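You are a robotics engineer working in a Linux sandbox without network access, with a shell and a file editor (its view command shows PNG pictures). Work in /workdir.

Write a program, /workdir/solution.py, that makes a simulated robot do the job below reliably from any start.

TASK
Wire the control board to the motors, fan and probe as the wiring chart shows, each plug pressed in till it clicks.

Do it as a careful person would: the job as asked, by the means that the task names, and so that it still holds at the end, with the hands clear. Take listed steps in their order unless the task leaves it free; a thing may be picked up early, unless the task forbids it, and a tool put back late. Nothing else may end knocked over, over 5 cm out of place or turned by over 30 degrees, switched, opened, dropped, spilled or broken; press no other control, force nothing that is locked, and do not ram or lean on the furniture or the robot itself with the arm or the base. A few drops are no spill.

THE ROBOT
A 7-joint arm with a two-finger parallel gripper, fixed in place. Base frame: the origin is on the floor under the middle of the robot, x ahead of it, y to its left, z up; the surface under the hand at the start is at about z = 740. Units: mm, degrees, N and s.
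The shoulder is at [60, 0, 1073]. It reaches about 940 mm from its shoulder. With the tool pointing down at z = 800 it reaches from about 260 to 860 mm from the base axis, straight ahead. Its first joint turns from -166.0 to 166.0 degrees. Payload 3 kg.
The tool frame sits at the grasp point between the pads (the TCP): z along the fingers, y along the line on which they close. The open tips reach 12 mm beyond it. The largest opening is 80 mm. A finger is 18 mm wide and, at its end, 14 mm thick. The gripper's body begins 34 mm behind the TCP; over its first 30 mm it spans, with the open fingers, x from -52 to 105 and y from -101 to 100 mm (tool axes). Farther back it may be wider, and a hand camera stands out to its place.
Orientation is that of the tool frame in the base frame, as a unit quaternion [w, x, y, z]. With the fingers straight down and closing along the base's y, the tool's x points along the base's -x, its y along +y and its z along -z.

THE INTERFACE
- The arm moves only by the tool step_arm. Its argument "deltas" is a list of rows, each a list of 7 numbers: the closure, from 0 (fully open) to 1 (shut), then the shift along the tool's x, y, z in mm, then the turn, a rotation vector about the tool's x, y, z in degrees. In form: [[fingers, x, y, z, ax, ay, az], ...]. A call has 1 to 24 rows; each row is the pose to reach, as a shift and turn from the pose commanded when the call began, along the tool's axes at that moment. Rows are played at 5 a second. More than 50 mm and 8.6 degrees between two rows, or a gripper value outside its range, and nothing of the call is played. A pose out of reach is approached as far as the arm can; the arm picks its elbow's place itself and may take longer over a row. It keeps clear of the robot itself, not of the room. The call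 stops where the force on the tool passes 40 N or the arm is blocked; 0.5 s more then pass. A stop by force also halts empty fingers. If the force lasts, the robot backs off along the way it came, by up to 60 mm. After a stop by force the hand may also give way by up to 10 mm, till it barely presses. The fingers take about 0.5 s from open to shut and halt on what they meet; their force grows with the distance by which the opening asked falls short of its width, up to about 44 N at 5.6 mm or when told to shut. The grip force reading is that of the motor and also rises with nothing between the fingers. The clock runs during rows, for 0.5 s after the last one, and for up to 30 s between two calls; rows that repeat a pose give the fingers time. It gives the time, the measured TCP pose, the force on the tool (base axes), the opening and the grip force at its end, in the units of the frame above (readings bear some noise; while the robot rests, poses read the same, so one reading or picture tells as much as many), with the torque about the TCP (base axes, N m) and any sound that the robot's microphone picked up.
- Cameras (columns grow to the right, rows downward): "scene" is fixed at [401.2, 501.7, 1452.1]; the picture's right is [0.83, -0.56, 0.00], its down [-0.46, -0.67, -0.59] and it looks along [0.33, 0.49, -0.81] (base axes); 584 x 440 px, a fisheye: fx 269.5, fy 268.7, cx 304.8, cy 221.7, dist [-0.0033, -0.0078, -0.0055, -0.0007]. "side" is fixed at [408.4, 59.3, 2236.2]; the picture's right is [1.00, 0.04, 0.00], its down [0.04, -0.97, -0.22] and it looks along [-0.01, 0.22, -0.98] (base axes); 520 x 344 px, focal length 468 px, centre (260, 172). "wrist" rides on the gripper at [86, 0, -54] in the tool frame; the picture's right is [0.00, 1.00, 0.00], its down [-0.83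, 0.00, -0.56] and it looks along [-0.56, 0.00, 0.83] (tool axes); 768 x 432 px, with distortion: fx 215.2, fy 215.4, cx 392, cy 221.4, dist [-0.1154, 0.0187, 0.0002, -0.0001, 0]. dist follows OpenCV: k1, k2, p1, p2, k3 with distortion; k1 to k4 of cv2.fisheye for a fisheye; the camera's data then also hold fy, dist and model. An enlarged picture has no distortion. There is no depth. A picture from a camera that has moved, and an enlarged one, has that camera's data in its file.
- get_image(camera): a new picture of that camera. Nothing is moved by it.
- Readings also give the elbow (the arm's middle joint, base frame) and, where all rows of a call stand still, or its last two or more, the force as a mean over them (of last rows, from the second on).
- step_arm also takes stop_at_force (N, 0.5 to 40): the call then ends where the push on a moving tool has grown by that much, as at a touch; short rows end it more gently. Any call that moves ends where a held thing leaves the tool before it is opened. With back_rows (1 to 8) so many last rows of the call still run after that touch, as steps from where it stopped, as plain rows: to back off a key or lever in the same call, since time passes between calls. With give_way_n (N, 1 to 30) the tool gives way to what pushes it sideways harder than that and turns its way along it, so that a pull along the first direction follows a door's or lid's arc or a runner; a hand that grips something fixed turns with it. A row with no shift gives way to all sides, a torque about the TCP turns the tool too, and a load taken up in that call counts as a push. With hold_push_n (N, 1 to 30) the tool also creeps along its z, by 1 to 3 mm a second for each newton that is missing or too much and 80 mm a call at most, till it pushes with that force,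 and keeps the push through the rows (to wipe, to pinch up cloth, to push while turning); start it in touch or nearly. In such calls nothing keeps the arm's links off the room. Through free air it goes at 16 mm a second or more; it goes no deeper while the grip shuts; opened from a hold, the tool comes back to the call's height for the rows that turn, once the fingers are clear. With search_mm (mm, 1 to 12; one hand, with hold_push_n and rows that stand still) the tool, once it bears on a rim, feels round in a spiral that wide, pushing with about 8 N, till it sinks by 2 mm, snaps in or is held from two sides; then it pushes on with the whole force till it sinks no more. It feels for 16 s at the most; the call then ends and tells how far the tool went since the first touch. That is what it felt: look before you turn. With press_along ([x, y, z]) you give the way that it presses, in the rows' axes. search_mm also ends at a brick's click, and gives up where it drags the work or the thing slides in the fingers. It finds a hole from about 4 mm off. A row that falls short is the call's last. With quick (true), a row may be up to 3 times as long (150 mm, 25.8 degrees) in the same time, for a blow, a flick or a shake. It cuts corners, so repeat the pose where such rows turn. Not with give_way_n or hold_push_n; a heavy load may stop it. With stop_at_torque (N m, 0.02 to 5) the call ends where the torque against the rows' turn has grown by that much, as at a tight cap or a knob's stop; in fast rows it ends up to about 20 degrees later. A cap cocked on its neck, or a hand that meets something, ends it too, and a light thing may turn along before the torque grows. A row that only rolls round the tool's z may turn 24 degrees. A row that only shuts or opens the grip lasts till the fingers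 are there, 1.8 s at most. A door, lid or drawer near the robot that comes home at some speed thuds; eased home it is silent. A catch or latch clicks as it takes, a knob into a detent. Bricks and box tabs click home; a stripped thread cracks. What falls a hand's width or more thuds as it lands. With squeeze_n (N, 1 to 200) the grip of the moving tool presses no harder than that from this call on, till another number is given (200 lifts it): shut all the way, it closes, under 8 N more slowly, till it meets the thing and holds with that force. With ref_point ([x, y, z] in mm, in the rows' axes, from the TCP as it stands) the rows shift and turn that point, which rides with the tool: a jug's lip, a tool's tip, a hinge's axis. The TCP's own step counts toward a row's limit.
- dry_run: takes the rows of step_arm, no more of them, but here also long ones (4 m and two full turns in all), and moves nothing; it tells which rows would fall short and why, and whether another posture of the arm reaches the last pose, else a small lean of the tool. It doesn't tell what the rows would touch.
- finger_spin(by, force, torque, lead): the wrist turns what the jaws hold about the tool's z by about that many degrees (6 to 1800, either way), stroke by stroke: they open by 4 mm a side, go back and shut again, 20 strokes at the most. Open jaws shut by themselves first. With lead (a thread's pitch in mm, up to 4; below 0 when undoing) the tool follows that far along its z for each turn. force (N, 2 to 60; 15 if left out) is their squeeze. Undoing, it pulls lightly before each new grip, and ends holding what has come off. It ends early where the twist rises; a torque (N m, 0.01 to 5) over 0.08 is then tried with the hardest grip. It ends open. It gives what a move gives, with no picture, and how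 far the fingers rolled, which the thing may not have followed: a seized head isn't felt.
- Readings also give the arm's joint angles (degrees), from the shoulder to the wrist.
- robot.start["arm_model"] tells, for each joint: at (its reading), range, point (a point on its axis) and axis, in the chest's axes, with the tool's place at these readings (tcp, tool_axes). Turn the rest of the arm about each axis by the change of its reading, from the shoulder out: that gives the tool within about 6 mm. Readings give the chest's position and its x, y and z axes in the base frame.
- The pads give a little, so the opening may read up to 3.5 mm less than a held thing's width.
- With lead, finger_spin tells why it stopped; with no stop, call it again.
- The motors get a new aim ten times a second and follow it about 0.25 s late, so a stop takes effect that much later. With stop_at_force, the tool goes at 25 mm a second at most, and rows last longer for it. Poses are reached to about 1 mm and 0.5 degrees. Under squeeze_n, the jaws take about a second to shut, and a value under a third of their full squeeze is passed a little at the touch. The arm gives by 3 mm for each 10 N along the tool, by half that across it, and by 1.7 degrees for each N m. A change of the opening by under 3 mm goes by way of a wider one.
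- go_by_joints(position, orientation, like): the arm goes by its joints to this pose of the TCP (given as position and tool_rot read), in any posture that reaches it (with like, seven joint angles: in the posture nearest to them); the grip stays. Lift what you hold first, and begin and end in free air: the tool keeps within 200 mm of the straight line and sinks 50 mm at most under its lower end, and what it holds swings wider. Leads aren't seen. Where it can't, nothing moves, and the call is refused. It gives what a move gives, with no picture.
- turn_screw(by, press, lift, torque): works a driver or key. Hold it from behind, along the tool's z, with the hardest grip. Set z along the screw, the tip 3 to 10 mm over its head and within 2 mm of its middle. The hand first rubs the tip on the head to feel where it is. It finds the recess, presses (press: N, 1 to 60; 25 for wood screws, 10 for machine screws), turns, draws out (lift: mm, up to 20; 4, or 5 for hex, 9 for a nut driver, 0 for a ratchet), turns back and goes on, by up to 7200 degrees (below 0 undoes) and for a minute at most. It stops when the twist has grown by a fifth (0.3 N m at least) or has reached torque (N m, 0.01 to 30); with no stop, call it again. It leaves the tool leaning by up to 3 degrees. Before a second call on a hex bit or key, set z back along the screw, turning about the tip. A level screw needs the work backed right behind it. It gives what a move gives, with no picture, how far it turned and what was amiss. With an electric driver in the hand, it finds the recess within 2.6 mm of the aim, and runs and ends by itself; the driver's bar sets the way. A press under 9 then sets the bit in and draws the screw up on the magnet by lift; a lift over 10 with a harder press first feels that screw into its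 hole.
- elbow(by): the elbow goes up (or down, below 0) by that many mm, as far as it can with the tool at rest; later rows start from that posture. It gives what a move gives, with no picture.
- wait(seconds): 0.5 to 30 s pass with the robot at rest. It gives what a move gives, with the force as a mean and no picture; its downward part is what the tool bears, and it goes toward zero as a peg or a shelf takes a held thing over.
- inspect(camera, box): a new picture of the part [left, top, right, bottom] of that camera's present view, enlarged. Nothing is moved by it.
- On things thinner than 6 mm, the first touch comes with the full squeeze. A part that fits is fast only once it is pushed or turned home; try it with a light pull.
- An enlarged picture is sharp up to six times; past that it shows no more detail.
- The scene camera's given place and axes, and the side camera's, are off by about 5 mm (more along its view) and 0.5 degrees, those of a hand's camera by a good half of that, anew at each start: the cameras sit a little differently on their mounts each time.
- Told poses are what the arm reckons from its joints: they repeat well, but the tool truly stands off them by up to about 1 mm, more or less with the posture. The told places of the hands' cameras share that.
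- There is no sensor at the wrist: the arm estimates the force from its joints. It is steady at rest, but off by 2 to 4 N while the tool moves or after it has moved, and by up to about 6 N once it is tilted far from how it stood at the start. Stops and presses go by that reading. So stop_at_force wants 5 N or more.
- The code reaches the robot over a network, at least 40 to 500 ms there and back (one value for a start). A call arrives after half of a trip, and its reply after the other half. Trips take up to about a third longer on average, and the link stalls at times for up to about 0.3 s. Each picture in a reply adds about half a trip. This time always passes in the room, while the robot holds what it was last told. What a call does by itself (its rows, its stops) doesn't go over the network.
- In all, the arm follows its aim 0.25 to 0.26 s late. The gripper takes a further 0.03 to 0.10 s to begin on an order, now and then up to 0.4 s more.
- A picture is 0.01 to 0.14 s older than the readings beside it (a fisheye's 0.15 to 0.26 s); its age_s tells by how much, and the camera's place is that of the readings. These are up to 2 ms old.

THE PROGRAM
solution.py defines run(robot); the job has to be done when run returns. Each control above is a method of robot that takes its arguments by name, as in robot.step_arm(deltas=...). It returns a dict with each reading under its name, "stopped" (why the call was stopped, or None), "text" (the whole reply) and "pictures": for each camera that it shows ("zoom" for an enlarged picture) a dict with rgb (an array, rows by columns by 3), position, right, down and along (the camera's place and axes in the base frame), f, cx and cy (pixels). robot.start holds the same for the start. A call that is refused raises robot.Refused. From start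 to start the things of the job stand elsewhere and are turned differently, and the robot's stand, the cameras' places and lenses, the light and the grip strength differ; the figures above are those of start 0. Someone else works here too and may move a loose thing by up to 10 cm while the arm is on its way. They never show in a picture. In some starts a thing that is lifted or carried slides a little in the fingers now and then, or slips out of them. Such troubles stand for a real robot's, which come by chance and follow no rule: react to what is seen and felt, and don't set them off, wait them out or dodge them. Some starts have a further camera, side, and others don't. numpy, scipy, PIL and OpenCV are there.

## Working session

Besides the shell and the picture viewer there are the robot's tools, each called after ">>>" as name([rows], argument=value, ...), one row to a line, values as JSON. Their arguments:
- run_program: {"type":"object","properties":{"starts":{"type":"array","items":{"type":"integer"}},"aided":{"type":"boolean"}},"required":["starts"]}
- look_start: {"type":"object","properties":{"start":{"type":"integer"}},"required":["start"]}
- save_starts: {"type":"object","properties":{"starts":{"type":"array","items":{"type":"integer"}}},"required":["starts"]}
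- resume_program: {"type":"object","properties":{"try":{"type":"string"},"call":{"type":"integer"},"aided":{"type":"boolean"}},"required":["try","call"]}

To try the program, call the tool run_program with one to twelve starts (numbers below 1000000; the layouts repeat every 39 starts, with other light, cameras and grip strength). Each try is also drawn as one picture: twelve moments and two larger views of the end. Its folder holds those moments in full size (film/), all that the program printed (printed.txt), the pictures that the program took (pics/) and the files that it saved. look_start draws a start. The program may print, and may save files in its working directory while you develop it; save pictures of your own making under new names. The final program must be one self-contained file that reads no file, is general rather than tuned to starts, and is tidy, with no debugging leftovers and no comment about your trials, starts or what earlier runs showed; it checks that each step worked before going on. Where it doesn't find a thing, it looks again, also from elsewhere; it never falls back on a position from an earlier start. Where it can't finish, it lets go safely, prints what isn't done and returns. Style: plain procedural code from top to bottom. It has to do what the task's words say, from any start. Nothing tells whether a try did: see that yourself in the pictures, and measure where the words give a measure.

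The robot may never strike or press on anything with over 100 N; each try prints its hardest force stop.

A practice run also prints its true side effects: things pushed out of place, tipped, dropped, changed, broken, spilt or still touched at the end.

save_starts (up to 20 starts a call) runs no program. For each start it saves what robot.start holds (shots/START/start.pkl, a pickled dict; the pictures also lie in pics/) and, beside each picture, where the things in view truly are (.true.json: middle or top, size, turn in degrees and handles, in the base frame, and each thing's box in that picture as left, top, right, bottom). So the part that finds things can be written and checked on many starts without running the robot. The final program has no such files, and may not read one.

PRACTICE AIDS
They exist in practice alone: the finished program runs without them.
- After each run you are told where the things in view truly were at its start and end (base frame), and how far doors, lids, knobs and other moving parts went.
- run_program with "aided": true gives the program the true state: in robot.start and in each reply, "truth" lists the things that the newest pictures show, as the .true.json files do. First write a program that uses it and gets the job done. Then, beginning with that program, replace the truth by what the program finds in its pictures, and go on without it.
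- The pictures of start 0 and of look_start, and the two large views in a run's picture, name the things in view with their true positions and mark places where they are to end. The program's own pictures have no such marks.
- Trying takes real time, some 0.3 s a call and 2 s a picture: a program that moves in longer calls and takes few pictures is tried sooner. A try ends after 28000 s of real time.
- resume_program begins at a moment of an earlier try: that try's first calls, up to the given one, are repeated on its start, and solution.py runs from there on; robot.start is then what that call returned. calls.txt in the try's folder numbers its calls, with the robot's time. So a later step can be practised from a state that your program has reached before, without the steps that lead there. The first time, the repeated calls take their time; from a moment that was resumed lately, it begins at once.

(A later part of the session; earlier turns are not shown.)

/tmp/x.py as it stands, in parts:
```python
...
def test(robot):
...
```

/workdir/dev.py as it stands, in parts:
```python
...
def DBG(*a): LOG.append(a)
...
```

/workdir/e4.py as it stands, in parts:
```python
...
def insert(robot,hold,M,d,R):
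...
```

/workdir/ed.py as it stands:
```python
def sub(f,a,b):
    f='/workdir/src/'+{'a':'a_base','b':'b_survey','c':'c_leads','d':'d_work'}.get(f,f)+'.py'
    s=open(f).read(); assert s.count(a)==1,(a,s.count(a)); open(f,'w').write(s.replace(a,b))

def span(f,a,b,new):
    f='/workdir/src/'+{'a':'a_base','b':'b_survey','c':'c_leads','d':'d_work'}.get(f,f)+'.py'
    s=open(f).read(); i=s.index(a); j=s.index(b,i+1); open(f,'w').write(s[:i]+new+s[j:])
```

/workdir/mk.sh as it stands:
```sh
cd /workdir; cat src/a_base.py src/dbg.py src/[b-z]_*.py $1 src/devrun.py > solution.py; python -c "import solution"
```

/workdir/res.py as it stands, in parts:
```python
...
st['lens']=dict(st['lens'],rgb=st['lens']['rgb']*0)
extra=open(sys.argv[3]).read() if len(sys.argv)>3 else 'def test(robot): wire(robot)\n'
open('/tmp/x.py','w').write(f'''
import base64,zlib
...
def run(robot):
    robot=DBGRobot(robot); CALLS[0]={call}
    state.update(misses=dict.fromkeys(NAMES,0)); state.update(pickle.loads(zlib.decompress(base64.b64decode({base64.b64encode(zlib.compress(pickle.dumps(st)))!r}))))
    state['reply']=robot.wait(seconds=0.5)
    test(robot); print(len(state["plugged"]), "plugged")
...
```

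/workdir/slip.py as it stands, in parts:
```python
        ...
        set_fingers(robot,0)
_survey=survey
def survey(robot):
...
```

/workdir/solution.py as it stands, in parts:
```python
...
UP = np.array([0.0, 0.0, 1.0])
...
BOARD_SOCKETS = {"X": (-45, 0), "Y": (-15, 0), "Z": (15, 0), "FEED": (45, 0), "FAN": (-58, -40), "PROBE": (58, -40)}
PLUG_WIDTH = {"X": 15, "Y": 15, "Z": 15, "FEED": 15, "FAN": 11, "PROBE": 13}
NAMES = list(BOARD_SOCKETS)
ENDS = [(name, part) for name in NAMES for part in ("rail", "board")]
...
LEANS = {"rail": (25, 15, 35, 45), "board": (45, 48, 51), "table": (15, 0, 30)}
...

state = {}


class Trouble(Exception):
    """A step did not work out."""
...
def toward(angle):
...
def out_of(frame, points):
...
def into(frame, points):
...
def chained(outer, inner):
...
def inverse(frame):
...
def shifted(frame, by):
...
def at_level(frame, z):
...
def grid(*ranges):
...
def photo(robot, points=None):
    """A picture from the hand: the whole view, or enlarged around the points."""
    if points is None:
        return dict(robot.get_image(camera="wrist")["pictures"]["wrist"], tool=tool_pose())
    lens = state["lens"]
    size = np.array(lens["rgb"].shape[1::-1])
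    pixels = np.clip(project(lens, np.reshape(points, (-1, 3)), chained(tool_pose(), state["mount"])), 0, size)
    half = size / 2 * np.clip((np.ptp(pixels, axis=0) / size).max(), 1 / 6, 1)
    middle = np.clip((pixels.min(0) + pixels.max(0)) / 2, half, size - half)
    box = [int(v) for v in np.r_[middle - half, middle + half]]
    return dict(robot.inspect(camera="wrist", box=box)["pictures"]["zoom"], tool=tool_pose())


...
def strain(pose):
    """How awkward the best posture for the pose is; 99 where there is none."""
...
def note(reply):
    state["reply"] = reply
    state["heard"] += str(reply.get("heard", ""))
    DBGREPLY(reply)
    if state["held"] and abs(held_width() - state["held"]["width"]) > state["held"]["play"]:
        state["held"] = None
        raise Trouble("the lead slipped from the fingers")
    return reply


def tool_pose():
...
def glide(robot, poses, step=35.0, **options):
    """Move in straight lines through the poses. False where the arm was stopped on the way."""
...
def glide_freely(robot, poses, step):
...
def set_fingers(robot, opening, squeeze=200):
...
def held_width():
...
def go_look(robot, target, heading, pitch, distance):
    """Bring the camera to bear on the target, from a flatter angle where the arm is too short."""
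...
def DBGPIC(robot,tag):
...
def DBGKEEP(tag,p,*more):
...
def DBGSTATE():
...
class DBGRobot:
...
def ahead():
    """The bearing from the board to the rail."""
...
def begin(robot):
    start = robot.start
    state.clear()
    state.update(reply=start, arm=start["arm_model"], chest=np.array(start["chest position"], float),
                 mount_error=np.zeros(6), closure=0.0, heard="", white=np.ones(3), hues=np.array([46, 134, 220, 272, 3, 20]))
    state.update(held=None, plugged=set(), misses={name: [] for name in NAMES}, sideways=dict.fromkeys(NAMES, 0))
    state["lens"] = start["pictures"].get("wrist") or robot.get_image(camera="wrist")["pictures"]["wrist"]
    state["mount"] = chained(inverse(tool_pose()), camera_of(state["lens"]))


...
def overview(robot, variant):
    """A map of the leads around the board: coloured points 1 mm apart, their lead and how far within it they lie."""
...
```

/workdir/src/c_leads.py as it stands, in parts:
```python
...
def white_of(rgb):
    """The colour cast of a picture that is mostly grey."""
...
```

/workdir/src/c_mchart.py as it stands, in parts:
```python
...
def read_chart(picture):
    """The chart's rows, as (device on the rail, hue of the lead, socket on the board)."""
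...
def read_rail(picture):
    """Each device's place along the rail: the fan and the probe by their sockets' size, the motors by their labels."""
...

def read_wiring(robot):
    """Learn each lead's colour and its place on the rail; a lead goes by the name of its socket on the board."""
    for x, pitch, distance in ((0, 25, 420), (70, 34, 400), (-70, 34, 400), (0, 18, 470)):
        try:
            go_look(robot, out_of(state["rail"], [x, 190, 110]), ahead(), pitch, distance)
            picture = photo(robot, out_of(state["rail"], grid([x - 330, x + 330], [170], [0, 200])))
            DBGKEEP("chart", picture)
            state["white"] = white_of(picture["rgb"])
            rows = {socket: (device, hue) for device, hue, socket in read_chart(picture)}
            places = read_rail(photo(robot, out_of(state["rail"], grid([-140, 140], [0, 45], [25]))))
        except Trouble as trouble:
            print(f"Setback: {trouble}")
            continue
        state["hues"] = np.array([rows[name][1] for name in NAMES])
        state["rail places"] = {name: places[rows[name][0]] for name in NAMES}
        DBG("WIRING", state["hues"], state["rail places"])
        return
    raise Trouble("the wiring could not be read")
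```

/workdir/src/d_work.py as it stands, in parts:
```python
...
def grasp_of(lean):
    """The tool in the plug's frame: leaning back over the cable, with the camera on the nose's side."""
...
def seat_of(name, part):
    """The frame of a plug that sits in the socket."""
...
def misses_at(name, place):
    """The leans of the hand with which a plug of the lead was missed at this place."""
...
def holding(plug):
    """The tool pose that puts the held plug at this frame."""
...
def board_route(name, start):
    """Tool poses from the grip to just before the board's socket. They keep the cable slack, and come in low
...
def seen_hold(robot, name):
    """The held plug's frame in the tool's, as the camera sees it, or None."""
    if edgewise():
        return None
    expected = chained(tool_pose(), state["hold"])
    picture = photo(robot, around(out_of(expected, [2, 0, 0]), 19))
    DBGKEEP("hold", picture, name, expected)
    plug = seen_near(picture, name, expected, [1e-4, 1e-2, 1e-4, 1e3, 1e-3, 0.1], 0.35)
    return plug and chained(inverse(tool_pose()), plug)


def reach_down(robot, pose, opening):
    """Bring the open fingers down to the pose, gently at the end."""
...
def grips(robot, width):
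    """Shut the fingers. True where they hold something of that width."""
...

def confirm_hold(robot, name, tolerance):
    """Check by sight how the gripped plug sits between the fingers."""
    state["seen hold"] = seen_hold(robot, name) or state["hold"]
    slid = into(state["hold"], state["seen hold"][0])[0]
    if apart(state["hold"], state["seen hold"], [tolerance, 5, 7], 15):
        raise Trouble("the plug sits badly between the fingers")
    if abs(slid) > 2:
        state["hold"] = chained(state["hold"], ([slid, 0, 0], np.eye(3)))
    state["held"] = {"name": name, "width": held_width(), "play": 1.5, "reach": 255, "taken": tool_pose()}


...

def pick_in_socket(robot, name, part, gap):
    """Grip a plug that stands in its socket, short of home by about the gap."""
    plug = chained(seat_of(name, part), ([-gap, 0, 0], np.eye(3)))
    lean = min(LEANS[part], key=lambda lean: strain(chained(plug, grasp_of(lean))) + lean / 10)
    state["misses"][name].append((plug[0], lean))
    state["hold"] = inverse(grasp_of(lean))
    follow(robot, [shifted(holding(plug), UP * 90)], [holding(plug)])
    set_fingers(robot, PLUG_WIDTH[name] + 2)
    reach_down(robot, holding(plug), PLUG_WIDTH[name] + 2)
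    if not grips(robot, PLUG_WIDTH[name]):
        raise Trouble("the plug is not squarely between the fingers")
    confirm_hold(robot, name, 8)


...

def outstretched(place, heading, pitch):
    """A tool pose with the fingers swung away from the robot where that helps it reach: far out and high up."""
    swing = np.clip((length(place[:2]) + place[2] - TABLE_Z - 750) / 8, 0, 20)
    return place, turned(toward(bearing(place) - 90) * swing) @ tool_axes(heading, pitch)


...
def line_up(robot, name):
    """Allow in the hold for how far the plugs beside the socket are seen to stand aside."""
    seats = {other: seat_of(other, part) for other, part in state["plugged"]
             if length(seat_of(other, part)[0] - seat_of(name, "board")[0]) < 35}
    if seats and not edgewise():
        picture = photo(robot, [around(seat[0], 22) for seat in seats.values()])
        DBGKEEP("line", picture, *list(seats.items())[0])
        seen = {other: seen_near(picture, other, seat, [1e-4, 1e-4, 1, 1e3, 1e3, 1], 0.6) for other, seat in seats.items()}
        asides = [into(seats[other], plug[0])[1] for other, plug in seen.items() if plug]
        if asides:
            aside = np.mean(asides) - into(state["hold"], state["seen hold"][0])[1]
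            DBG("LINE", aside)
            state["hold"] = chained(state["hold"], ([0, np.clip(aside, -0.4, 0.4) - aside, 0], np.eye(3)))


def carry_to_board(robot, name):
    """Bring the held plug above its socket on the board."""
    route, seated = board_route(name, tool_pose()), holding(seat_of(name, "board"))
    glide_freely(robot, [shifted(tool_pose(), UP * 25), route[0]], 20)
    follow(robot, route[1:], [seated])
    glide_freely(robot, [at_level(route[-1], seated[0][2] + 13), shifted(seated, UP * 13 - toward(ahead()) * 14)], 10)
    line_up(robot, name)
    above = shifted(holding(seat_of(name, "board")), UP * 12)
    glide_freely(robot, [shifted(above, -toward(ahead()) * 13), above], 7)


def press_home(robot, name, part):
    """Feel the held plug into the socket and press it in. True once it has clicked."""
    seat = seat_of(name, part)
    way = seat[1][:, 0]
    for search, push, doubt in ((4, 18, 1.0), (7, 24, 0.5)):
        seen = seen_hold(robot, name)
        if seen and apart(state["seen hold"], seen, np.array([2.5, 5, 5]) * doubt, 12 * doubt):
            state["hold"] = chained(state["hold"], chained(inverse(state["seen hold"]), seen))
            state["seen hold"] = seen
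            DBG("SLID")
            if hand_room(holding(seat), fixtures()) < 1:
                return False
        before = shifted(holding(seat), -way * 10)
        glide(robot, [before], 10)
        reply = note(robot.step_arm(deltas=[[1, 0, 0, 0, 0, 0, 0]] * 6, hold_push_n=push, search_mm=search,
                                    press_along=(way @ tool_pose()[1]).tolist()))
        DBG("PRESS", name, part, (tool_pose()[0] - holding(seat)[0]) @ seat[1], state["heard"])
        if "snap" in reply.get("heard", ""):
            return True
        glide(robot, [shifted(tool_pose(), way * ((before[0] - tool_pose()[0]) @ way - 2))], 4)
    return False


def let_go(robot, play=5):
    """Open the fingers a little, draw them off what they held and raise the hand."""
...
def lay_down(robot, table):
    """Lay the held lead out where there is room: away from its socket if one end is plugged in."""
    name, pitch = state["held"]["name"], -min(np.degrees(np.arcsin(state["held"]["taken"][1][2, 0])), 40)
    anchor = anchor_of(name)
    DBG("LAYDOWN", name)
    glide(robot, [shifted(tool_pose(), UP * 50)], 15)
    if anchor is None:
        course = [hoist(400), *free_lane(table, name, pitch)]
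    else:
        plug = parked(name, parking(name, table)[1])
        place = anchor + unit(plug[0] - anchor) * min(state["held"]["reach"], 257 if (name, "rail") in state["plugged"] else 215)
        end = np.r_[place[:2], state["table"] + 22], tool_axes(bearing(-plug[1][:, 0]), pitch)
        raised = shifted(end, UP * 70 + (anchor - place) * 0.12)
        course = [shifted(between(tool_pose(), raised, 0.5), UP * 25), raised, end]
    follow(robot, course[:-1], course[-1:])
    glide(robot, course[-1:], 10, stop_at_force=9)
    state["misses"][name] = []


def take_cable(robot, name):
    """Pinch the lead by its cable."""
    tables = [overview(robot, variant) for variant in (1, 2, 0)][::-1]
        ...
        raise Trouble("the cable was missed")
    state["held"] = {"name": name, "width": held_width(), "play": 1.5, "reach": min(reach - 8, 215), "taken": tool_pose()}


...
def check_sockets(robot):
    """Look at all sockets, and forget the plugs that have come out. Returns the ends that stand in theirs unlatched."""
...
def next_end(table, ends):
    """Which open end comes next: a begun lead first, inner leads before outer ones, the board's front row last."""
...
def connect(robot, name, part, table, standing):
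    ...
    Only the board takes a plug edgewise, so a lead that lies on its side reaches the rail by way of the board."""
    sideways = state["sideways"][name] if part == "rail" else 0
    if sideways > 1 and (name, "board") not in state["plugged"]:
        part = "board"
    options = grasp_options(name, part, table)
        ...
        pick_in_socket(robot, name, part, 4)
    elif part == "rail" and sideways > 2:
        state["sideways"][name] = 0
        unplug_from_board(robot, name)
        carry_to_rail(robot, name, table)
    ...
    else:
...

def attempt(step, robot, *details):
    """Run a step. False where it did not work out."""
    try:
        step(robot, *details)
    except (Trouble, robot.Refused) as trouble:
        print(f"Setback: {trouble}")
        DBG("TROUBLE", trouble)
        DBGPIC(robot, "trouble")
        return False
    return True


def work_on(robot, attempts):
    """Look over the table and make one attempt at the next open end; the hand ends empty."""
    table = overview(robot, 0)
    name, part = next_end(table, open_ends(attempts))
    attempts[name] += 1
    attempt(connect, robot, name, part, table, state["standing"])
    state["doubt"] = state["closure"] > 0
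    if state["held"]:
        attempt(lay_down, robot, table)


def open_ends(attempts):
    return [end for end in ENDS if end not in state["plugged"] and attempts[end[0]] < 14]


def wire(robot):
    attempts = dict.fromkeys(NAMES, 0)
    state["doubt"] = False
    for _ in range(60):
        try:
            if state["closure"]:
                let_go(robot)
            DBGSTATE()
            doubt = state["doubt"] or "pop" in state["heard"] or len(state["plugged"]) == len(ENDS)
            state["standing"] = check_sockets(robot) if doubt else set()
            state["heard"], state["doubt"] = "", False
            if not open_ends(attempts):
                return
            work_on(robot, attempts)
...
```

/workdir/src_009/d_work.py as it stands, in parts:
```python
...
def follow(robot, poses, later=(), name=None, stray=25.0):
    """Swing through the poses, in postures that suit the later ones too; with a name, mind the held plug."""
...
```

```bash
cd /workdir && cp -r src src_023 && python - <<'E'
exec(open('/workdir/ed.py').read())
sub('a','state["held"]["play"]','1.5')
sub('d','''    state["held"] = {"name": name, "width": held_width(), "play": 1.5, "reach": 255, "taken": tool_pose()}''',
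'''    take_hold(name, 255)''')
sub('d','''    state["held"] = {"name": name, "width": held_width(), "play": 1.5, "reach": min(reach - 8, 215), "taken": tool_pose()}''',
'''    take_hold(name, min(reach - 8, 215))''')
sub('d','''def confirm_hold(''','''def take_hold(name, reach):
    """From now on the grip is watched. The reach is the length of lead between the fingers and its far end."""
    pitch = -min(np.degrees(np.arcsin(tool_pose()[1][2, 0])), 40)
    state["held"] = {"name": name, "width": held_width(), "reach": reach, "pitch": pitch}


def confirm_hold(''')
sub('d','''    name, pitch = state["held"]["name"], -min(np.degrees(np.arcsin(state["held"]["taken"][1][2, 0])), 40)''',
'''    name, pitch = state["held"]["name"], state["held"]["pitch"]''')
sub('d','''    return plug and chained(inverse(tool_pose()), plug)
''','''    if plug:
        state["midline"] = into(tool_pose(), plug[0])[1]
    return plug and chained(inverse(tool_pose()), plug)
''')
sub('d','''np.mean(asides) - into(state["hold"], state["seen hold"][0])[1]''','''np.mean(asides) - state["midline"] * state["hold"][1][1, 1]''')
s=open('src/d_work.py').read()
i=s.index('def pick_in_socket'); j=s.index('def outstretched'); s=s[:i]+s[j:]
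open('src/d_work.py','w').write(s)
span('d','def carry_to_board','def press_home','''def come_over_socket(robot, name):
    """Slide the fingers in from the robot's side, between the plugs on the board, to just above the socket."""
    glide_freely(robot, [shifted(holding(seat_of(name, "board")), UP * 13 - toward(ahead()) * 14)], 10)
    line_up(robot, name)
    above = shifted(holding(seat_of(name, "board")), UP * 12)
    glide_freely(robot, [shifted(above, -toward(ahead()) * 13), above], 7)


def carry_to_board(robot, name):
    """Bring the held plug above its socket on the board."""
    route, seated = board_route(name, tool_pose()), holding(seat_of(name, "board"))
    glide_freely(robot, [shifted(tool_pose(), UP * 25), route[0]], 20)
    follow(robot, route[1:], [seated])
    glide_freely(robot, [at_level(route[-1], seated[0][2] + 13)], 10)
    come_over_socket(robot, name)


def pick_in_socket(robot, name, part, gap):
    """Grip a plug that stands in its socket, short of home by about the gap."""
    plug, width = chained(seat_of(name, part), ([-gap, 0, 0], np.eye(3))), PLUG_WIDTH[name]
    lean = min(LEANS[part], key=lambda lean: strain(chained(plug, grasp_of(lean))) + lean / 10)
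    state["misses"][name].append((plug[0], lean))
    state["hold"] = inverse(grasp_of(lean))
    follow(robot, [shifted(holding(plug), UP * 80 + plug[1][:, 2] * 14)], [holding(plug)])
    if part == "rail":
        reach_down(robot, holding(plug), width + 8)
    else:
        set_fingers(robot, width + (6 if BOARD_SOCKETS[name][1] else 1.4))
        come_over_socket(robot, name)
        glide_freely(robot, [holding(plug)], 4)
    state["hold"] = inverse(grasp_of(lean))
    if not grips(robot, width):
        raise Trouble("the plug is not squarely between the fingers")
    confirm_hold(robot, name, 8)


def unplug_from_board(robot, name):
    pick_in_socket(robot, name, "board", 0)
    state["plugged"].discard((name, "board"))
    state["misses"][name], state["sideways"][name] = [], 0
    glide(robot, [shifted(tool_pose(), UP * 15)], 3)


''')
sub('d','''    sideways = state["sideways"][name] if part == "rail" else 0
    if sideways > 1 and (name, "board") not in state["plugged"]:
''','''    if state["sideways"][name] > 1 and (name, "board") not in state["plugged"]:
''')
sub('d','''    elif part == "rail" and sideways > 2:
        state["sideways"][name] = 0
''','''    elif (name, "board") in state["plugged"] and len(misses_at(name, seat_of(name, "board")[0])) < 2:
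''')
s=open('src/d_work.py').read()
s=s[:s.index('def attempt(')]+'''def attempt(step, robot, *details):
    """Run a step. False where it did not work out."""
    try:
        step(robot, *details)
    except (Trouble, robot.Refused, np.linalg.LinAlgError) as trouble:
        print(f"Setback: {trouble}")
        DBG("TROUBLE", trouble)
        DBGPIC(robot, "trouble")
        return False
    return True


def open_ends():
    return [end for end in ENDS if end not in state["plugged"] and state["attempts"][end[0]] < ATTEMPTS_PER_LEAD]


def take_turn(robot):
    """Empty the hand, check the sockets where there is doubt, and make one attempt at the next open end."""
    doubt = state["closure"] > 0 or "pop" in state["heard"] or not open_ends()
    if state["closure"]:
        let_go(robot)
    DBGSTATE()
    standing = check_sockets(robot) if doubt else set()
    state.update(heard="", finished=not open_ends())
    if open_ends():
        table = overview(robot, 0)
        name, part = next_end(table, open_ends())
        state["attempts"][name] += 1
        attempt(connect, robot, name, part, table, standing)
        if state["held"]:
            lay_down(robot, table)


def run(robot):
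    robot = DBGRobot(robot)
    begin(robot)
    surveyed = attempt(survey, robot) or attempt(survey, robot)
    if surveyed and any(attempt(read_wiring, robot, *view) for view in CHART_VIEWS):
        for _ in range(ATTEMPTS_PER_LEAD * len(NAMES)):
            attempt(take_turn, robot)
            if state["finished"]:
                break
    if state["closure"]:
        attempt(let_go, robot)
    undone = [f"the {name} lead at the {part}" for name, part in ENDS if (name, part) not in state["plugged"]]
    print("Not plugged in: " + ", ".join(undone) if undone else "All twelve plugs clicked home.")
'''
open('src/d_work.py','w').write(s)
s=open('src/c_mchart.py').read()
s=s[:s.index('def read_wiring')]+'''def read_wiring(robot, x, pitch, distance):
    """Learn each lead's colour and its place on the rail; a lead goes by the name of its socket on the board."""
    go_look(robot, out_of(state["rail"], [x, 190, 110]), ahead(), pitch, distance)
    picture = photo(robot, out_of(state["rail"], grid([x - 330, x + 330], [170], [0, 200])))
    DBGKEEP("chart", picture)
    state["white"] = white_of(picture["rgb"])
    rows = {socket: (device, hue) for device, hue, socket in read_chart(picture)}
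    places = read_rail(photo(robot, out_of(state["rail"], grid([-140, 140], [0, 45], [25]))))
    state["hues"] = np.array([rows[name][1] for name in NAMES])
    state["rail places"] = {name: places[rows[name][0]] for name in NAMES}
    DBG("WIRING", state["hues"], state["rail places"])


'''
open('src/c_mchart.py','w').write(s)
sub('a','\nstate = {}','CHART_VIEWS = ((0, 25, 420), (70, 34, 400), (-70, 34, 400), (0, 18, 470))\nATTEMPTS_PER_LEAD = 14\n\nstate = {}')
span('b','    state.update(reply=start','    state["lens"]','''    state.update(reply=start, arm=start["arm_model"], chest=np.array(start["chest position"], float),
                 mount_error=np.zeros(6), midline=0.0, closure=0.0, heard="", held=None, plugged=set(), finished=False,
                 misses={name: [] for name in NAMES}, sideways=dict.fromkeys(NAMES, 0), attempts=dict.fromkeys(NAMES, 0))
''')
s=open('slip.py').read(); open('slip.py','w').write(s[:s.index('_survey=survey')])
s=open('res.py').read().replace("'def test(robot): wire(robot)\\n'","'def test(robot):\\n    while not state[\"finished\"]: attempt(take_turn,robot)\\n'").replace("misses=dict.fromkeys(NAMES,0)","midline=0.,finished=False,attempts=dict.fromkeys(NAMES,0)"); open('res.py','w').write(s)
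E
sh mk.sh; python -m pyflakes solution.py 2>&1 | head; python - <<'E'
import sys; sys.path.insert(0,'/workdir')
exec(open('/workdir/dev.py').read())
h=inverse(grasp_of(45)); print(h)
E
```

```text
python3.13: No module named pyflakes
(array([-3.04, -0.  , 12.3 ]), array([[ 0.71, -0.  ,  0.71],
       [-0.  , -1.  ,  0.  ],
       [ 0.71, -0.  , -0.71]]))
```

```bash
cd /workdir && python - <<'E'
exec(open('/workdir/ed.py').read())
sub('d','np.mean(asides) - state["midline"] * state["hold"][1][1, 1]','np.mean(asides) + state["midline"]')
E
sh mk.sh
```

```text
(no output)
```

>>> run_program(starts=[120,121,123,124,125,127,129,132,133,134,135,136])

```text
start 120: the program ran to its end; ended at 587 s after 365 calls; force stops 0; side effects: none; picture: runs/024_start120/film.png
truly, at the start (base frame, mm): yellow lead middle [450.0, 163.0, 742.0]; yellow plug middle [337.0, 243.0, 745.0], turned 55.0 degrees; yellow plug middle [563.0, 84.0, 745.0], turned -125.0 degrees; green lead middle [114.0, 487.0, 742.0]; green plug middle [15.0, 584.0, 745.0], turned 47.0 degrees; green plug middle [216.0, 394.0, 745.0], turned -133.0 degrees; blue lead middle [209.0, 545.0, 742.0]; blue plug middle [107.0, 640.0, 745.0], turned 48.0 degrees; blue plug middle [313.0, 455.0, 745.0], turned -132.0 degrees; purple lead middle [573.0, 148.0, 742.0]; purple plug middle [479.0, 250.0, 745.0], turned 43.0 degrees; purple plug middle [668.0, 47.0, 745.0], turned -137.0 degrees; red lead middle [642.0, 270.0, 742.0]; red plug middle [536.0, 359.0, 745.0], turned 49.0 degrees; red plug middle [745.0, 177.0, 745.0], turned -131.0 degrees; orange lead middle [247.0, 576.0, 742.0]
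truly, at the end (base frame, mm): yellow lead middle [370.0, 421.0, 780.0]; yellow plug middle [364.0, 401.0, 776.0], turned 134.0 degrees; yellow plug middle [452.0, 475.0, 776.0], turned -45.0 degrees; green lead middle [379.0, 430.0, 787.0]; green plug middle [386.0, 379.0, 775.0], turned 135.0 degrees; green plug middle [401.0, 526.0, 776.0], turned -45.0 degrees; blue lead middle [456.0, 341.0, 789.0]; blue plug middle [554.0, 373.0, 776.0], turned -45.0 degrees; blue plug middle [407.0, 357.0, 776.0], turned 136.0 degrees; purple lead middle [437.0, 369.0, 792.0]; purple plug middle [429.0, 336.0, 775.0], turned 137.0 degrees; purple plug middle [503.0, 424.0, 776.0], turned -45.0 degrees; red lead middle [335.0, 462.0, 783.0]; red plug middle [327.0, 381.0, 775.0], turned 134.0 degrees; red plug middle [350.0, 577.0, 776.0], turned -45.0 degrees; orange lead middle [488.0, 309.0, 781.0]
All twelve plugs clicked home.

start 121: the program ran to its end; ended at 552 s after 369 calls; force stops 0; side effects: none; picture: runs/024_start121/film.png
truly, at the start (base frame, mm): yellow lead middle [534.0, 168.0, 742.0]; yellow plug middle [472.0, 292.0, 745.0], turned 27.0 degrees; yellow plug middle [596.0, 44.0, 745.0], turned -153.0 degrees; green lead middle [122.0, 495.0, 742.0]; green plug middle [34.0, 602.0, 745.0], turned 40.0 degrees; green plug middle [213.0, 391.0, 745.0], turned -140.0 degrees; blue lead middle [163.0, 645.0, 744.0]; blue plug middle [34.0, 695.0, 745.0], turned 67.0 degrees; blue plug middle [291.0, 595.0, 745.0], turned -117.0 degrees; purple lead middle [420.0, 200.0, 743.0]; purple plug middle [298.0, 264.0, 745.0], turned 63.0 degrees; purple plug middle [546.0, 141.0, 749.0], turned -114.0 degrees; red lead middle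 [561.0, 327.0, 742.0]; red plug middle [464.0, 426.0, 745.0], turned 43.0 degrees; red plug middle [655.0, 225.0, 745.0], turned -137.0 degrees; orange lead middle [155.0, 585.0, 742.0]
truly, at the end (base frame, mm): yellow lead middle [358.0, 448.0, 793.0]; yellow plug middle [329.0, 436.0, 775.0], turned 135.0 degrees; yellow plug middle [417.0, 510.0, 776.0], turned -45.0 degrees; green lead middle [333.0, 463.0, 791.0]; green plug middle [350.0, 414.0, 775.0], turned 135.0 degrees; green plug middle [366.0, 561.0, 776.0], turned -45.0 degrees; blue lead middle [425.0, 373.0, 790.0]; blue plug middle [519.0, 408.0, 776.0], turned -45.0 degrees; blue plug middle [372.0, 393.0, 775.0], turned 136.0 degrees; purple lead middle [396.0, 415.0, 786.0]; purple plug middle [468.0, 459.0, 776.0], turned -45.0 degrees; purple plug middle [393.0, 371.0, 775.0], turned 137.0 degrees; red lead middle [300.0, 498.0, 783.0]; red plug middle [292.0, 417.0, 774.0], turned 135.0 degrees; red plug middle [315.0, 612.0, 776.0], turned -45.0 degrees; orange lead middle [456.0, 345.0, 783.0]
All twelve plugs clicked home.

start 123: the program ran to its end; ended at 13 s after 14 calls; force stops 0; side effects: none; picture: runs/024_start123/film.png
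truly, at the start (base frame, mm): yellow lead middle [545.0, 132.0, 742.0]; yellow plug middle [478.0, 253.0, 745.0], turned 29.0 degrees; yellow plug middle [612.0, 11.0, 745.0], turned -151.0 degrees; green lead middle [53.0, 573.0, 742.0]; green plug middle [-5.0, 699.0, 745.0], turned 26.0 degrees; green plug middle [115.0, 449.0, 745.0], turned -154.0 degrees; blue lead middle [120.0, 566.0, 742.0]; blue plug middle [18.0, 659.0, 748.0], turned 51.0 degrees; blue plug middle [226.0, 477.0, 745.0], turned -130.0 degrees; purple lead middle [565.0, 307.0, 742.0]; purple plug middle [458.0, 394.0, 745.0], turned 48.0 degrees; purple plug middle [673.0, 220.0, 745.0], turned -130.0 degrees; red lead middle [611.0, 250.0, 743.0]; red plug middle [539.0, 368.0, 745.0], turned 26.0 degrees; red plug middle [692.0, 137.0, 745.0], turned -141.0 degrees; orange lead middle [254.0, 681.0, 742.0]
truly, at the end (base frame, mm): yellow lead middle [545.0, 132.0, 742.0]; yellow plug middle [478.0, 253.0, 745.0], turned 29.0 degrees; yellow plug middle [612.0, 11.0, 745.0], turned -151.0 degrees; green lead middle [53.0, 573.0, 742.0]; green plug middle [-5.0, 699.0, 745.0], turned 26.0 degrees; green plug middle [115.0, 449.0, 745.0], turned -154.0 degrees; blue lead middle [120.0, 566.0, 742.0]; blue plug middle [18.0, 659.0, 748.0], turned 51.0 degrees; blue plug middle [226.0, 477.0, 745.0], turned -130.0 degrees; purple lead middle [565.0, 307.0, 742.0]; purple plug middle [458.0, 394.0, 745.0], turned 48.0 degrees; purple plug middle [673.0, 220.0, 745.0], turned -130.0 degrees; red lead middle [611.0, 250.0, 743.0]; red plug middle [539.0, 368.0, 745.0], turned 26.0 degrees; red plug middle [692.0, 137.0, 745.0], turned -141.0 degrees; orange lead middle [254.0, 681.0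, 742.0]
Setback: no view of the place
Setback: no view of the place
Not plugged in: the X lead at the rail, the X lead at the board, the Y lead at the rail, the Y lead at the board, the Z lead at the rail, the Z lead at the board, the FEED lead at the rail, the FEED lead at the board, the FAN lead at the rail, the FAN lead at the board, the PROBE lead at the rail, the PROBE lead at the board

start 124: the program ran to its end; ended at 723 s after 364 calls; force stops 0; side effects: none; picture: runs/024_start124/film.png
truly, at the start (base frame, mm): yellow lead middle [590.0, 137.0, 742.0]; yellow plug middle [528.0, 261.0, 745.0], turned 27.0 degrees; yellow plug middle [651.0, 13.0, 747.0], turned -155.0 degrees; green lead middle [153.0, 394.0, 742.0]; green plug middle [54.0, 492.0, 745.0], turned 46.0 degrees; green plug middle [254.0, 300.0, 745.0], turned -134.0 degrees; blue lead middle [219.0, 502.0, 742.0]; blue plug middle [128.0, 607.0, 745.0], turned 42.0 degrees; blue plug middle [310.0, 398.0, 745.0], turned -140.0 degrees; purple lead middle [636.0, 6.0, 742.0]; purple plug middle [509.0, 59.0, 745.0], turned 68.0 degrees; purple plug middle [765.0, -46.0, 745.0], turned -112.0 degrees; red lead middle [732.0, 151.0, 742.0]; red plug middle [602.0, 198.0, 745.0], turned 70.0 degrees; red plug middle [862.0, 102.0, 745.0], turned -110.0 degrees; orange lead middle [257.0, 353.0, 742.0]
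truly, at the end (base frame, mm): yellow lead middle [436.0, 303.0, 792.0]; yellow plug middle [399.0, 295.0, 776.0], turned 133.0 degrees; yellow plug middle [487.0, 369.0, 776.0], turned -45.0 degrees; green lead middle [394.0, 328.0, 779.0]; green plug middle [437.0, 420.0, 776.0], turned -45.0 degrees; green plug middle [421.0, 273.0, 775.0], turned 135.0 degrees; blue lead middle [496.0, 242.0, 785.0]; blue plug middle [589.0, 267.0, 775.0], turned -45.0 degrees; blue plug middle [443.0, 251.0, 776.0], turned 137.0 degrees; purple lead middle [473.0, 258.0, 786.0]; purple plug middle [538.0, 318.0, 776.0], turned -45.0 degrees; purple plug middle [464.0, 230.0, 775.0], turned 136.0 degrees; red lead middle [371.0, 355.0, 783.0]; red plug middle [363.0, 275.0, 775.0], turned 135.0 degrees; red plug middle [386.0, 471.0, 776.0], turned -45.0 degrees; orange lead middle [524.0, 202.0, 779.0]
All twelve plugs clicked home.

start 125: the program ran to its end; ended at 686 s after 363 calls; force stops 0; side effects: none; picture: runs/024_start125/film.png
truly, at the start (base frame, mm): yellow lead middle [477.0, 141.0, 742.0]; yellow plug middle [362.0, 218.0, 745.0], turned 56.0 degrees; yellow plug middle [592.0, 65.0, 745.0], turned -124.0 degrees; green lead middle [156.0, 432.0, 742.0]; green plug middle [60.0, 532.0, 745.0], turned 45.0 degrees; green plug middle [255.0, 335.0, 745.0], turned -135.0 degrees; blue lead middle [166.0, 544.0, 742.0]; blue plug middle [101.0, 666.0, 745.0], turned 29.0 degrees; blue plug middle [236.0, 424.0, 745.0], turned -151.0 degrees; purple lead middle [605.0, 145.0, 742.0]; purple plug middle [477.0, 198.0, 745.0], turned 68.0 degrees; purple plug middle [734.0, 94.0, 745.0], turned -112.0 degrees; red lead middle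 [653.0, 248.0, 742.0]; red plug middle [532.0, 316.0, 745.0], turned 60.0 degrees; red plug middle [771.0, 176.0, 745.0], turned -120.0 degrees; orange lead middle [217.0, 643.0, 742.0]
truly, at the end (base frame, mm): yellow lead middle [398.0, 414.0, 795.0]; yellow plug middle [364.0, 401.0, 776.0], turned 133.0 degrees; yellow plug middle [452.0, 475.0, 776.0], turned -45.0 degrees; green lead middle [366.0, 431.0, 789.0]; green plug middle [401.0, 526.0, 776.0], turned -45.0 degrees; green plug middle [386.0, 379.0, 775.0], turned 135.0 degrees; blue lead middle [456.0, 341.0, 786.0]; blue plug middle [408.0, 357.0, 776.0], turned 136.0 degrees; blue plug middle [554.0, 373.0, 776.0], turned -45.0 degrees; purple lead middle [433.0, 375.0, 787.0]; purple plug middle [503.0, 424.0, 776.0], turned -45.0 degrees; purple plug middle [429.0, 336.0, 775.0], turned 137.0 degrees; red lead middle [335.0, 462.0, 784.0]; red plug middle [327.0, 381.0, 775.0], turned 135.0 degrees; red plug middle [350.0, 577.0, 776.0], turned -45.0 degrees; orange lead middle [488.0, 309.0, 779.0]
All twelve plugs clicked home.

start 127: the program ran to its end; ended at 986 s after 533 calls; force stops 0; side effects: none; picture: runs/024_start127/film.png
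truly, at the start (base frame, mm): yellow lead middle [461.0, 98.0, 742.0]; yellow plug middle [374.0, 206.0, 745.0], turned 39.0 degrees; yellow plug middle [549.0, -9.0, 745.0], turned -141.0 degrees; green lead middle [99.0, 473.0, 742.0]; green plug middle [3.0, 574.0, 745.0], turned 45.0 degrees; green plug middle [198.0, 376.0, 745.0], turned -135.0 degrees; blue lead middle [242.0, 552.0, 742.0]; blue plug middle [122.0, 621.0, 745.0], turned 61.0 degrees; blue plug middle [365.0, 487.0, 745.0], turned -119.0 degrees; purple lead middle [511.0, 172.0, 742.0]; purple plug middle [445.0, 293.0, 745.0], turned 29.0 degrees; purple plug middle [579.0, 51.0, 745.0], turned -151.0 degrees; red lead middle [603.0, 174.0, 742.0]; red plug middle [488.0, 251.0, 745.0], turned 55.0 degrees; red plug middle [716.0, 93.0, 745.0], turned -125.0 degrees; orange lead middle [244.0, 689.0, 742.0]
truly, at the end (base frame, mm): yellow lead middle [367.0, 448.0, 792.0]; yellow plug middle [329.0, 436.0, 775.0], turned 134.0 degrees; yellow plug middle [417.0, 510.0, 776.0], turned -44.0 degrees; green lead middle [333.0, 464.0, 789.0]; green plug middle [350.0, 415.0, 775.0], turned 134.0 degrees; green plug middle [366.0, 561.0, 776.0], turned -45.0 degrees; blue lead middle [422.0, 373.0, 789.0]; blue plug middle [518.0, 408.0, 776.0], turned -45.0 degrees; blue plug middle [371.0, 393.0, 775.0], turned 134.0 degrees; purple lead middle [412.0, 395.0, 798.0]; purple plug middle [394.0, 371.0, 775.0], turned 136.0 degrees; purple plug middle [468.0, 459.0, 776.0], turned -45.0 degrees; red lead middle [303.0, 498.0, 782.0]; red plug middle [315.0, 612.0, 776.0], turned -45.0 degrees; red plug middle [292.0, 416.0, 774.0], turned 135.0 degrees; orange lead middle [469.0, 319.0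, 794.0]
Setback: the plug lies on its side
Setback: the plug lies on its side
All twelve plugs clicked home.

start 129: the program ran to its end; ended at 654 s after 427 calls; force stops 0; side effects: none; picture: runs/024_start129/film.png
truly, at the start (base frame, mm): yellow lead middle [487.0, 147.0, 742.0]; yellow plug middle [370.0, 220.0, 745.0], turned 58.0 degrees; yellow plug middle [605.0, 73.0, 745.0], turned -122.0 degrees; green lead middle [140.0, 587.0, 742.0]; green plug middle [31.0, 673.0, 745.0], turned 52.0 degrees; green plug middle [251.0, 504.0, 745.0], turned -128.0 degrees; blue lead middle [183.0, 417.0, 742.0]; blue plug middle [115.0, 538.0, 745.0], turned 30.0 degrees; blue plug middle [255.0, 298.0, 745.0], turned -150.0 degrees; purple lead middle [617.0, 207.0, 742.0]; purple plug middle [487.0, 253.0, 745.0], turned 65.0 degrees; purple plug middle [746.0, 162.0, 745.0], turned -115.0 degrees; red lead middle [654.0, 157.0, 743.0]; red plug middle [580.0, 274.0, 745.0], turned 33.0 degrees; red plug middle [723.0, 37.0, 745.0], turned -148.0 degrees; orange lead middle [282.0, 667.0, 742.0]
truly, at the end (base frame, mm): yellow lead middle [395.0, 417.0, 795.0]; yellow plug middle [364.0, 401.0, 775.0], turned 133.0 degrees; yellow plug middle [452.0, 475.0, 776.0], turned -45.0 degrees; green lead middle [368.0, 429.0, 792.0]; green plug middle [386.0, 379.0, 775.0], turned 135.0 degrees; green plug middle [401.0, 526.0, 776.0], turned -45.0 degrees; blue lead middle [456.0, 341.0, 785.0]; blue plug middle [554.0, 373.0, 776.0], turned -45.0 degrees; blue plug middle [408.0, 357.0, 776.0], turned 136.0 degrees; purple lead middle [435.0, 373.0, 789.0]; purple plug middle [429.0, 336.0, 775.0], turned 136.0 degrees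; purple plug middle [503.0, 424.0, 776.0], turned -45.0 degrees; red lead middle [335.0, 462.0, 784.0]; red plug middle [327.0, 381.0, 775.0], turned 135.0 degrees; red plug middle [350.0, 577.0, 776.0], turned -45.0 degrees; orange lead middle [488.0, 310.0, 781.0]
Setback: the plug is not squarely between the fingers
All twelve plugs clicked home.

start 132: the program ran to its end; ended at 636 s after 373 calls; force stops 0; side effects: none; picture: runs/024_start132/film.png
truly, at the start (base frame, mm): yellow lead middle [559.0, 116.0, 742.0]; yellow plug middle [453.0, 204.0, 745.0], turned 50.0 degrees; yellow plug middle [665.0, 27.0, 745.0], turned -130.0 degrees; green lead middle [123.0, 542.0, 742.0]; green plug middle [17.0, 631.0, 745.0], turned 52.0 degrees; green plug middle [229.0, 454.0, 748.0], turned -130.0 degrees; blue lead middle [191.0, 536.0, 742.0]; blue plug middle [135.0, 662.0, 745.0], turned 25.0 degrees; blue plug middle [253.0, 411.0, 745.0], turned -155.0 degrees; purple lead middle [621.0, 187.0, 744.0]; purple plug middle [511.0, 271.0, 745.0], turned 54.0 degrees; purple plug middle [731.0, 103.0, 745.0], turned -126.0 degrees; red lead middle [648.0, 162.0, 742.0]; red plug middle [516.0, 198.0, 745.0], turned 66.0 degrees; red plug middle [783.0, 132.0, 745.0], turned -106.0 degrees; orange lead middle [315.0, 685.0, 742.0]
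truly, at the end (base frame, mm): yellow lead middle [422.0, 450.0, 790.0]; yellow plug middle [400.0, 436.0, 775.0], turned 135.0 degrees; yellow plug middle [488.0, 510.0, 776.0], turned -45.0 degrees; green lead middle [420.0, 468.0, 786.0]; green plug middle [437.0, 561.0, 776.0], turned -45.0 degrees; green plug middle [421.0, 415.0, 776.0], turned 134.0 degrees; blue lead middle [498.0, 363.0, 780.0]; blue plug middle [442.0, 393.0, 775.0], turned 135.0 degrees; blue plug middle [590.0, 408.0, 776.0], turned -45.0 degrees; purple lead middle [470.0, 409.0, 787.0]; purple plug middle [538.0, 459.0, 776.0], turned -45.0 degrees; purple plug middle [465.0, 371.0, 775.0], turned 136.0 degrees; red lead middle [372.0, 498.0, 783.0]; red plug middle [386.0, 612.0, 776.0], turned -45.0 degrees; red plug middle [363.0, 416.0, 775.0], turned 135.0 degrees; orange lead middle [524.0, 341.0, 781.0]
All twelve plugs clicked home.

start 133: the program ran to its end; ended at 678 s after 506 calls; force stops 0; side effects: none; picture: runs/024_start133/film.png
truly, at the start (base frame, mm): yellow lead middle [591.0, 188.0, 742.0]; yellow plug middle [466.0, 248.0, 745.0], turned 65.0 degrees; yellow plug middle [717.0, 129.0, 745.0], turned -115.0 degrees; green lead middle [88.0, 569.0, 742.0]; green plug middle [-13.0, 664.0, 745.0], turned 48.0 degrees; green plug middle [192.0, 478.0, 745.0], turned -132.0 degrees; blue lead middle [217.0, 691.0, 743.0]; blue plug middle [172.0, 822.0, 745.0], turned 23.0 degrees; blue plug middle [261.0, 560.0, 745.0], turned -163.0 degrees; purple lead middle [486.0, 215.0, 742.0]; purple plug middle [361.0, 274.0, 745.0], turned 65.0 degrees; purple plug middle [612.0, 158.0, 745.0], turned -115.0 degrees; red lead middle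 [646.0, 363.0, 742.0]; red plug middle [519.0, 418.0, 745.0], turned 66.0 degrees; red plug middle [772.0, 305.0, 745.0], turned -114.0 degrees; orange lead middle [311.0, 605.0, 742.0]
truly, at the end (base frame, mm): yellow lead middle [390.0, 488.0, 796.0]; yellow plug middle [452.0, 545.0, 776.0], turned -45.0 degrees; yellow plug middle [364.0, 471.0, 775.0], turned 135.0 degrees; green lead middle [368.0, 499.0, 788.0]; green plug middle [386.0, 450.0, 776.0], turned 134.0 degrees; green plug middle [401.0, 596.0, 776.0], turned -45.0 degrees; blue lead middle [454.0, 414.0, 782.0]; blue plug middle [407.0, 429.0, 775.0], turned 135.0 degrees; blue plug middle [554.0, 443.0, 777.0], turned -45.0 degrees; purple lead middle [434.0, 446.0, 787.0]; purple plug middle [503.0, 495.0, 776.0], turned -45.0 degrees; purple plug middle [430.0, 406.0, 776.0], turned 135.0 degrees; red lead middle [646.0, 363.0, 742.0]; red plug middle [519.0, 418.0, 745.0], turned 66.0 degrees; red plug middle [772.0, 305.0, 745.0], turned -114.0 degrees; orange lead middle [488.0, 380.0, 780.0]
Setback: the cable cannot be reached
Setback: the cable cannot be reached
Setback: the cable cannot be reached
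Setback: the cable cannot be reached
Setback: the cable cannot be reached
Setback: the cable cannot be reached
Setback: the cable cannot be reached
Setback: the cable cannot be reached
Setback: the cable cannot be reached
Setback: the cable cannot be reached
Setback: the cable cannot be reached
Setback: the cable cannot be reached
Setback: the cable cannot be reached
Setback: the cable cannot be reached
Not plugged in: the FAN lead at the rail, the FAN lead at the board

start 134: the program ran to its end; ended at 621 s after 400 calls; force stops 0; side effects: none; picture: runs/024_start134/film.png
truly, at the start (base frame, mm): yellow lead middle [508.0, 263.0, 742.0]; yellow plug middle [397.0, 345.0, 745.0], turned 54.0 degrees; yellow plug middle [620.0, 181.0, 745.0], turned -126.0 degrees; green lead middle [221.0, 715.0, 742.0]; green plug middle [107.0, 794.0, 745.0], turned 56.0 degrees; green plug middle [338.0, 640.0, 745.0], turned -124.0 degrees; blue lead middle [225.0, 644.0, 742.0]; blue plug middle [103.0, 711.0, 745.0], turned 62.0 degrees; blue plug middle [349.0, 582.0, 745.0], turned -118.0 degrees; purple lead middle [667.0, 284.0, 742.0]; purple plug middle [545.0, 349.0, 745.0], turned 62.0 degrees; purple plug middle [790.0, 220.0, 745.0], turned -118.0 degrees; red lead middle [630.0, 201.0, 743.0]; red plug middle [503.0, 256.0, 748.0], turned 66.0 degrees; red plug middle [753.0, 139.0, 745.0], turned -116.0 degrees; orange lead middle [273.0, 730.0, 742.0]
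truly, at the end (base frame, mm): yellow lead middle [425.0, 525.0, 797.0]; yellow plug middle [487.0, 581.0, 776.0], turned -45.0 degrees; yellow plug middle [400.0, 507.0, 775.0], turned 135.0 degrees; green lead middle [394.0, 540.0, 785.0]; green plug middle [436.0, 632.0, 776.0], turned -45.0 degrees; green plug middle [421.0, 486.0, 776.0], turned 135.0 degrees; blue lead middle [493.0, 444.0, 791.0]; blue plug middle [589.0, 479.0, 776.0], turned -45.0 degrees; blue plug middle [442.0, 464.0, 775.0], turned 133.0 degrees; purple lead middle [472.0, 477.0, 789.0]; purple plug middle [465.0, 442.0, 775.0], turned 136.0 degrees; purple plug middle [538.0, 530.0, 776.0], turned -45.0 degrees; red lead middle [373.0, 569.0, 783.0]; red plug middle [386.0, 683.0, 776.0], turned -45.0 degrees; red plug middle [363.0, 487.0, 774.0], turned 135.0 degrees; orange lead middle [525.0, 416.0, 780.0]
All twelve plugs clicked home.

start 135: the program ran to its end; ended at 549 s after 368 calls; force stops 0; side effects: none; picture: runs/024_start135/film.png
truly, at the start (base frame, mm): yellow lead middle [729.0, 81.0, 742.0]; yellow plug middle [685.0, 213.0, 745.0], turned 18.0 degrees; yellow plug middle [773.0, -50.0, 745.0], turned -162.0 degrees; green lead middle [251.0, 517.0, 742.0]; green plug middle [143.0, 603.0, 745.0], turned 53.0 degrees; green plug middle [363.0, 435.0, 745.0], turned -127.0 degrees; blue lead middle [345.0, 565.0, 742.0]; blue plug middle [253.0, 669.0, 745.0], turned 43.0 degrees; blue plug middle [440.0, 465.0, 745.0], turned -137.0 degrees; purple lead middle [777.0, 195.0, 743.0]; purple plug middle [706.0, 314.0, 745.0], turned 34.0 degrees; purple plug middle [841.0, 72.0, 745.0], turned -151.0 degrees; red lead middle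 [767.0, 198.0, 742.0]; red plug middle [651.0, 271.0, 745.0], turned 53.0 degrees; red plug middle [875.0, 113.0, 745.0], turned -136.0 degrees; orange lead middle [475.0, 578.0, 742.0]
truly, at the end (base frame, mm): yellow lead middle [537.0, 411.0, 794.0]; yellow plug middle [594.0, 475.0, 776.0], turned -45.0 degrees; yellow plug middle [505.0, 401.0, 775.0], turned 133.0 degrees; green lead middle [511.0, 427.0, 791.0]; green plug middle [527.0, 379.0, 775.0], turned 135.0 degrees; green plug middle [543.0, 526.0, 776.0], turned -45.0 degrees; blue lead middle [597.0, 342.0, 785.0]; blue plug middle [696.0, 373.0, 776.0], turned -45.0 degrees; blue plug middle [549.0, 357.0, 775.0], turned 136.0 degrees; purple lead middle [586.0, 362.0, 798.0]; purple plug middle [570.0, 336.0, 775.0], turned 134.0 degrees; purple plug middle [644.0, 424.0, 776.0], turned -45.0 degrees; red lead middle [477.0, 462.0, 783.0]; red plug middle [469.0, 381.0, 775.0], turned 135.0 degrees; red plug middle [492.0, 577.0, 776.0], turned -45.0 degrees; orange lead middle [632.0, 305.0, 776.0]
All twelve plugs clicked home.

start 136: the program ran to its end; ended at 106 s after 92 calls; force stops 0; side effects: none; picture: runs/024_start136/film.png
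truly, at the start (base frame, mm): yellow lead middle [520.0, 121.0, 742.0]; yellow plug middle [426.0, 222.0, 745.0], turned 43.0 degrees; yellow plug middle [615.0, 20.0, 745.0], turned -137.0 degrees; green lead middle [147.0, 657.0, 742.0]; green plug middle [38.0, 742.0, 745.0], turned 53.0 degrees; green plug middle [259.0, 575.0, 745.0], turned -127.0 degrees; blue lead middle [109.0, 543.0, 742.0]; blue plug middle [-6.0, 620.0, 745.0], turned 57.0 degrees; blue plug middle [227.0, 471.0, 745.0], turned -123.0 degrees; purple lead middle [587.0, 165.0, 742.0]; purple plug middle [475.0, 247.0, 745.0], turned 54.0 degrees; purple plug middle [699.0, 83.0, 745.0], turned -126.0 degrees; red lead middle [586.0, 306.0, 742.0]; orange lead middle [349.0, 626.0, 742.0]; orange plug middle [256.0, 728.0, 745.0], turned 41.0 degrees; orange plug middle [438.0, 519.0, 745.0], turned -139.0 degrees
truly, at the end (base frame, mm): yellow lead middle [520.0, 121.0, 742.0]; yellow plug middle [426.0, 222.0, 745.0], turned 43.0 degrees; yellow plug middle [615.0, 20.0, 745.0], turned -137.0 degrees; green lead middle [147.0, 657.0, 742.0]; green plug middle [38.0, 742.0, 745.0], turned 53.0 degrees; green plug middle [259.0, 575.0, 745.0], turned -127.0 degrees; blue lead middle [109.0, 543.0, 742.0]; blue plug middle [-6.0, 620.0, 745.0], turned 57.0 degrees; blue plug middle [227.0, 471.0, 745.0], turned -123.0 degrees; purple lead middle [587.0, 165.0, 742.0]; purple plug middle [475.0, 247.0, 745.0], turned 54.0 degrees; purple plug middle [699.0, 83.0, 745.0], turned -126.0 degrees; red lead middle [586.0, 306.0, 742.0]; red plug middle [534.0, 434.0, 745.0], turned 21.0 degrees; red plug middle [635.0, 176.0, 745.0], turned -159.0 degrees; orange lead middle [349.0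, 626.0, 742.0]
Setback: the control board was not found
Setback: the control board was not found
Not plugged in: the X lead at the rail, the X lead at the board, the Y lead at the rail, the Y lead at the board, the Z lead at the rail, the Z lead at the board, the FEED lead at the rail, the FEED lead at the board, the FAN lead at the rail, the FAN lead at the board, the PROBE lead at the rail, the PROBE lead at the board
```

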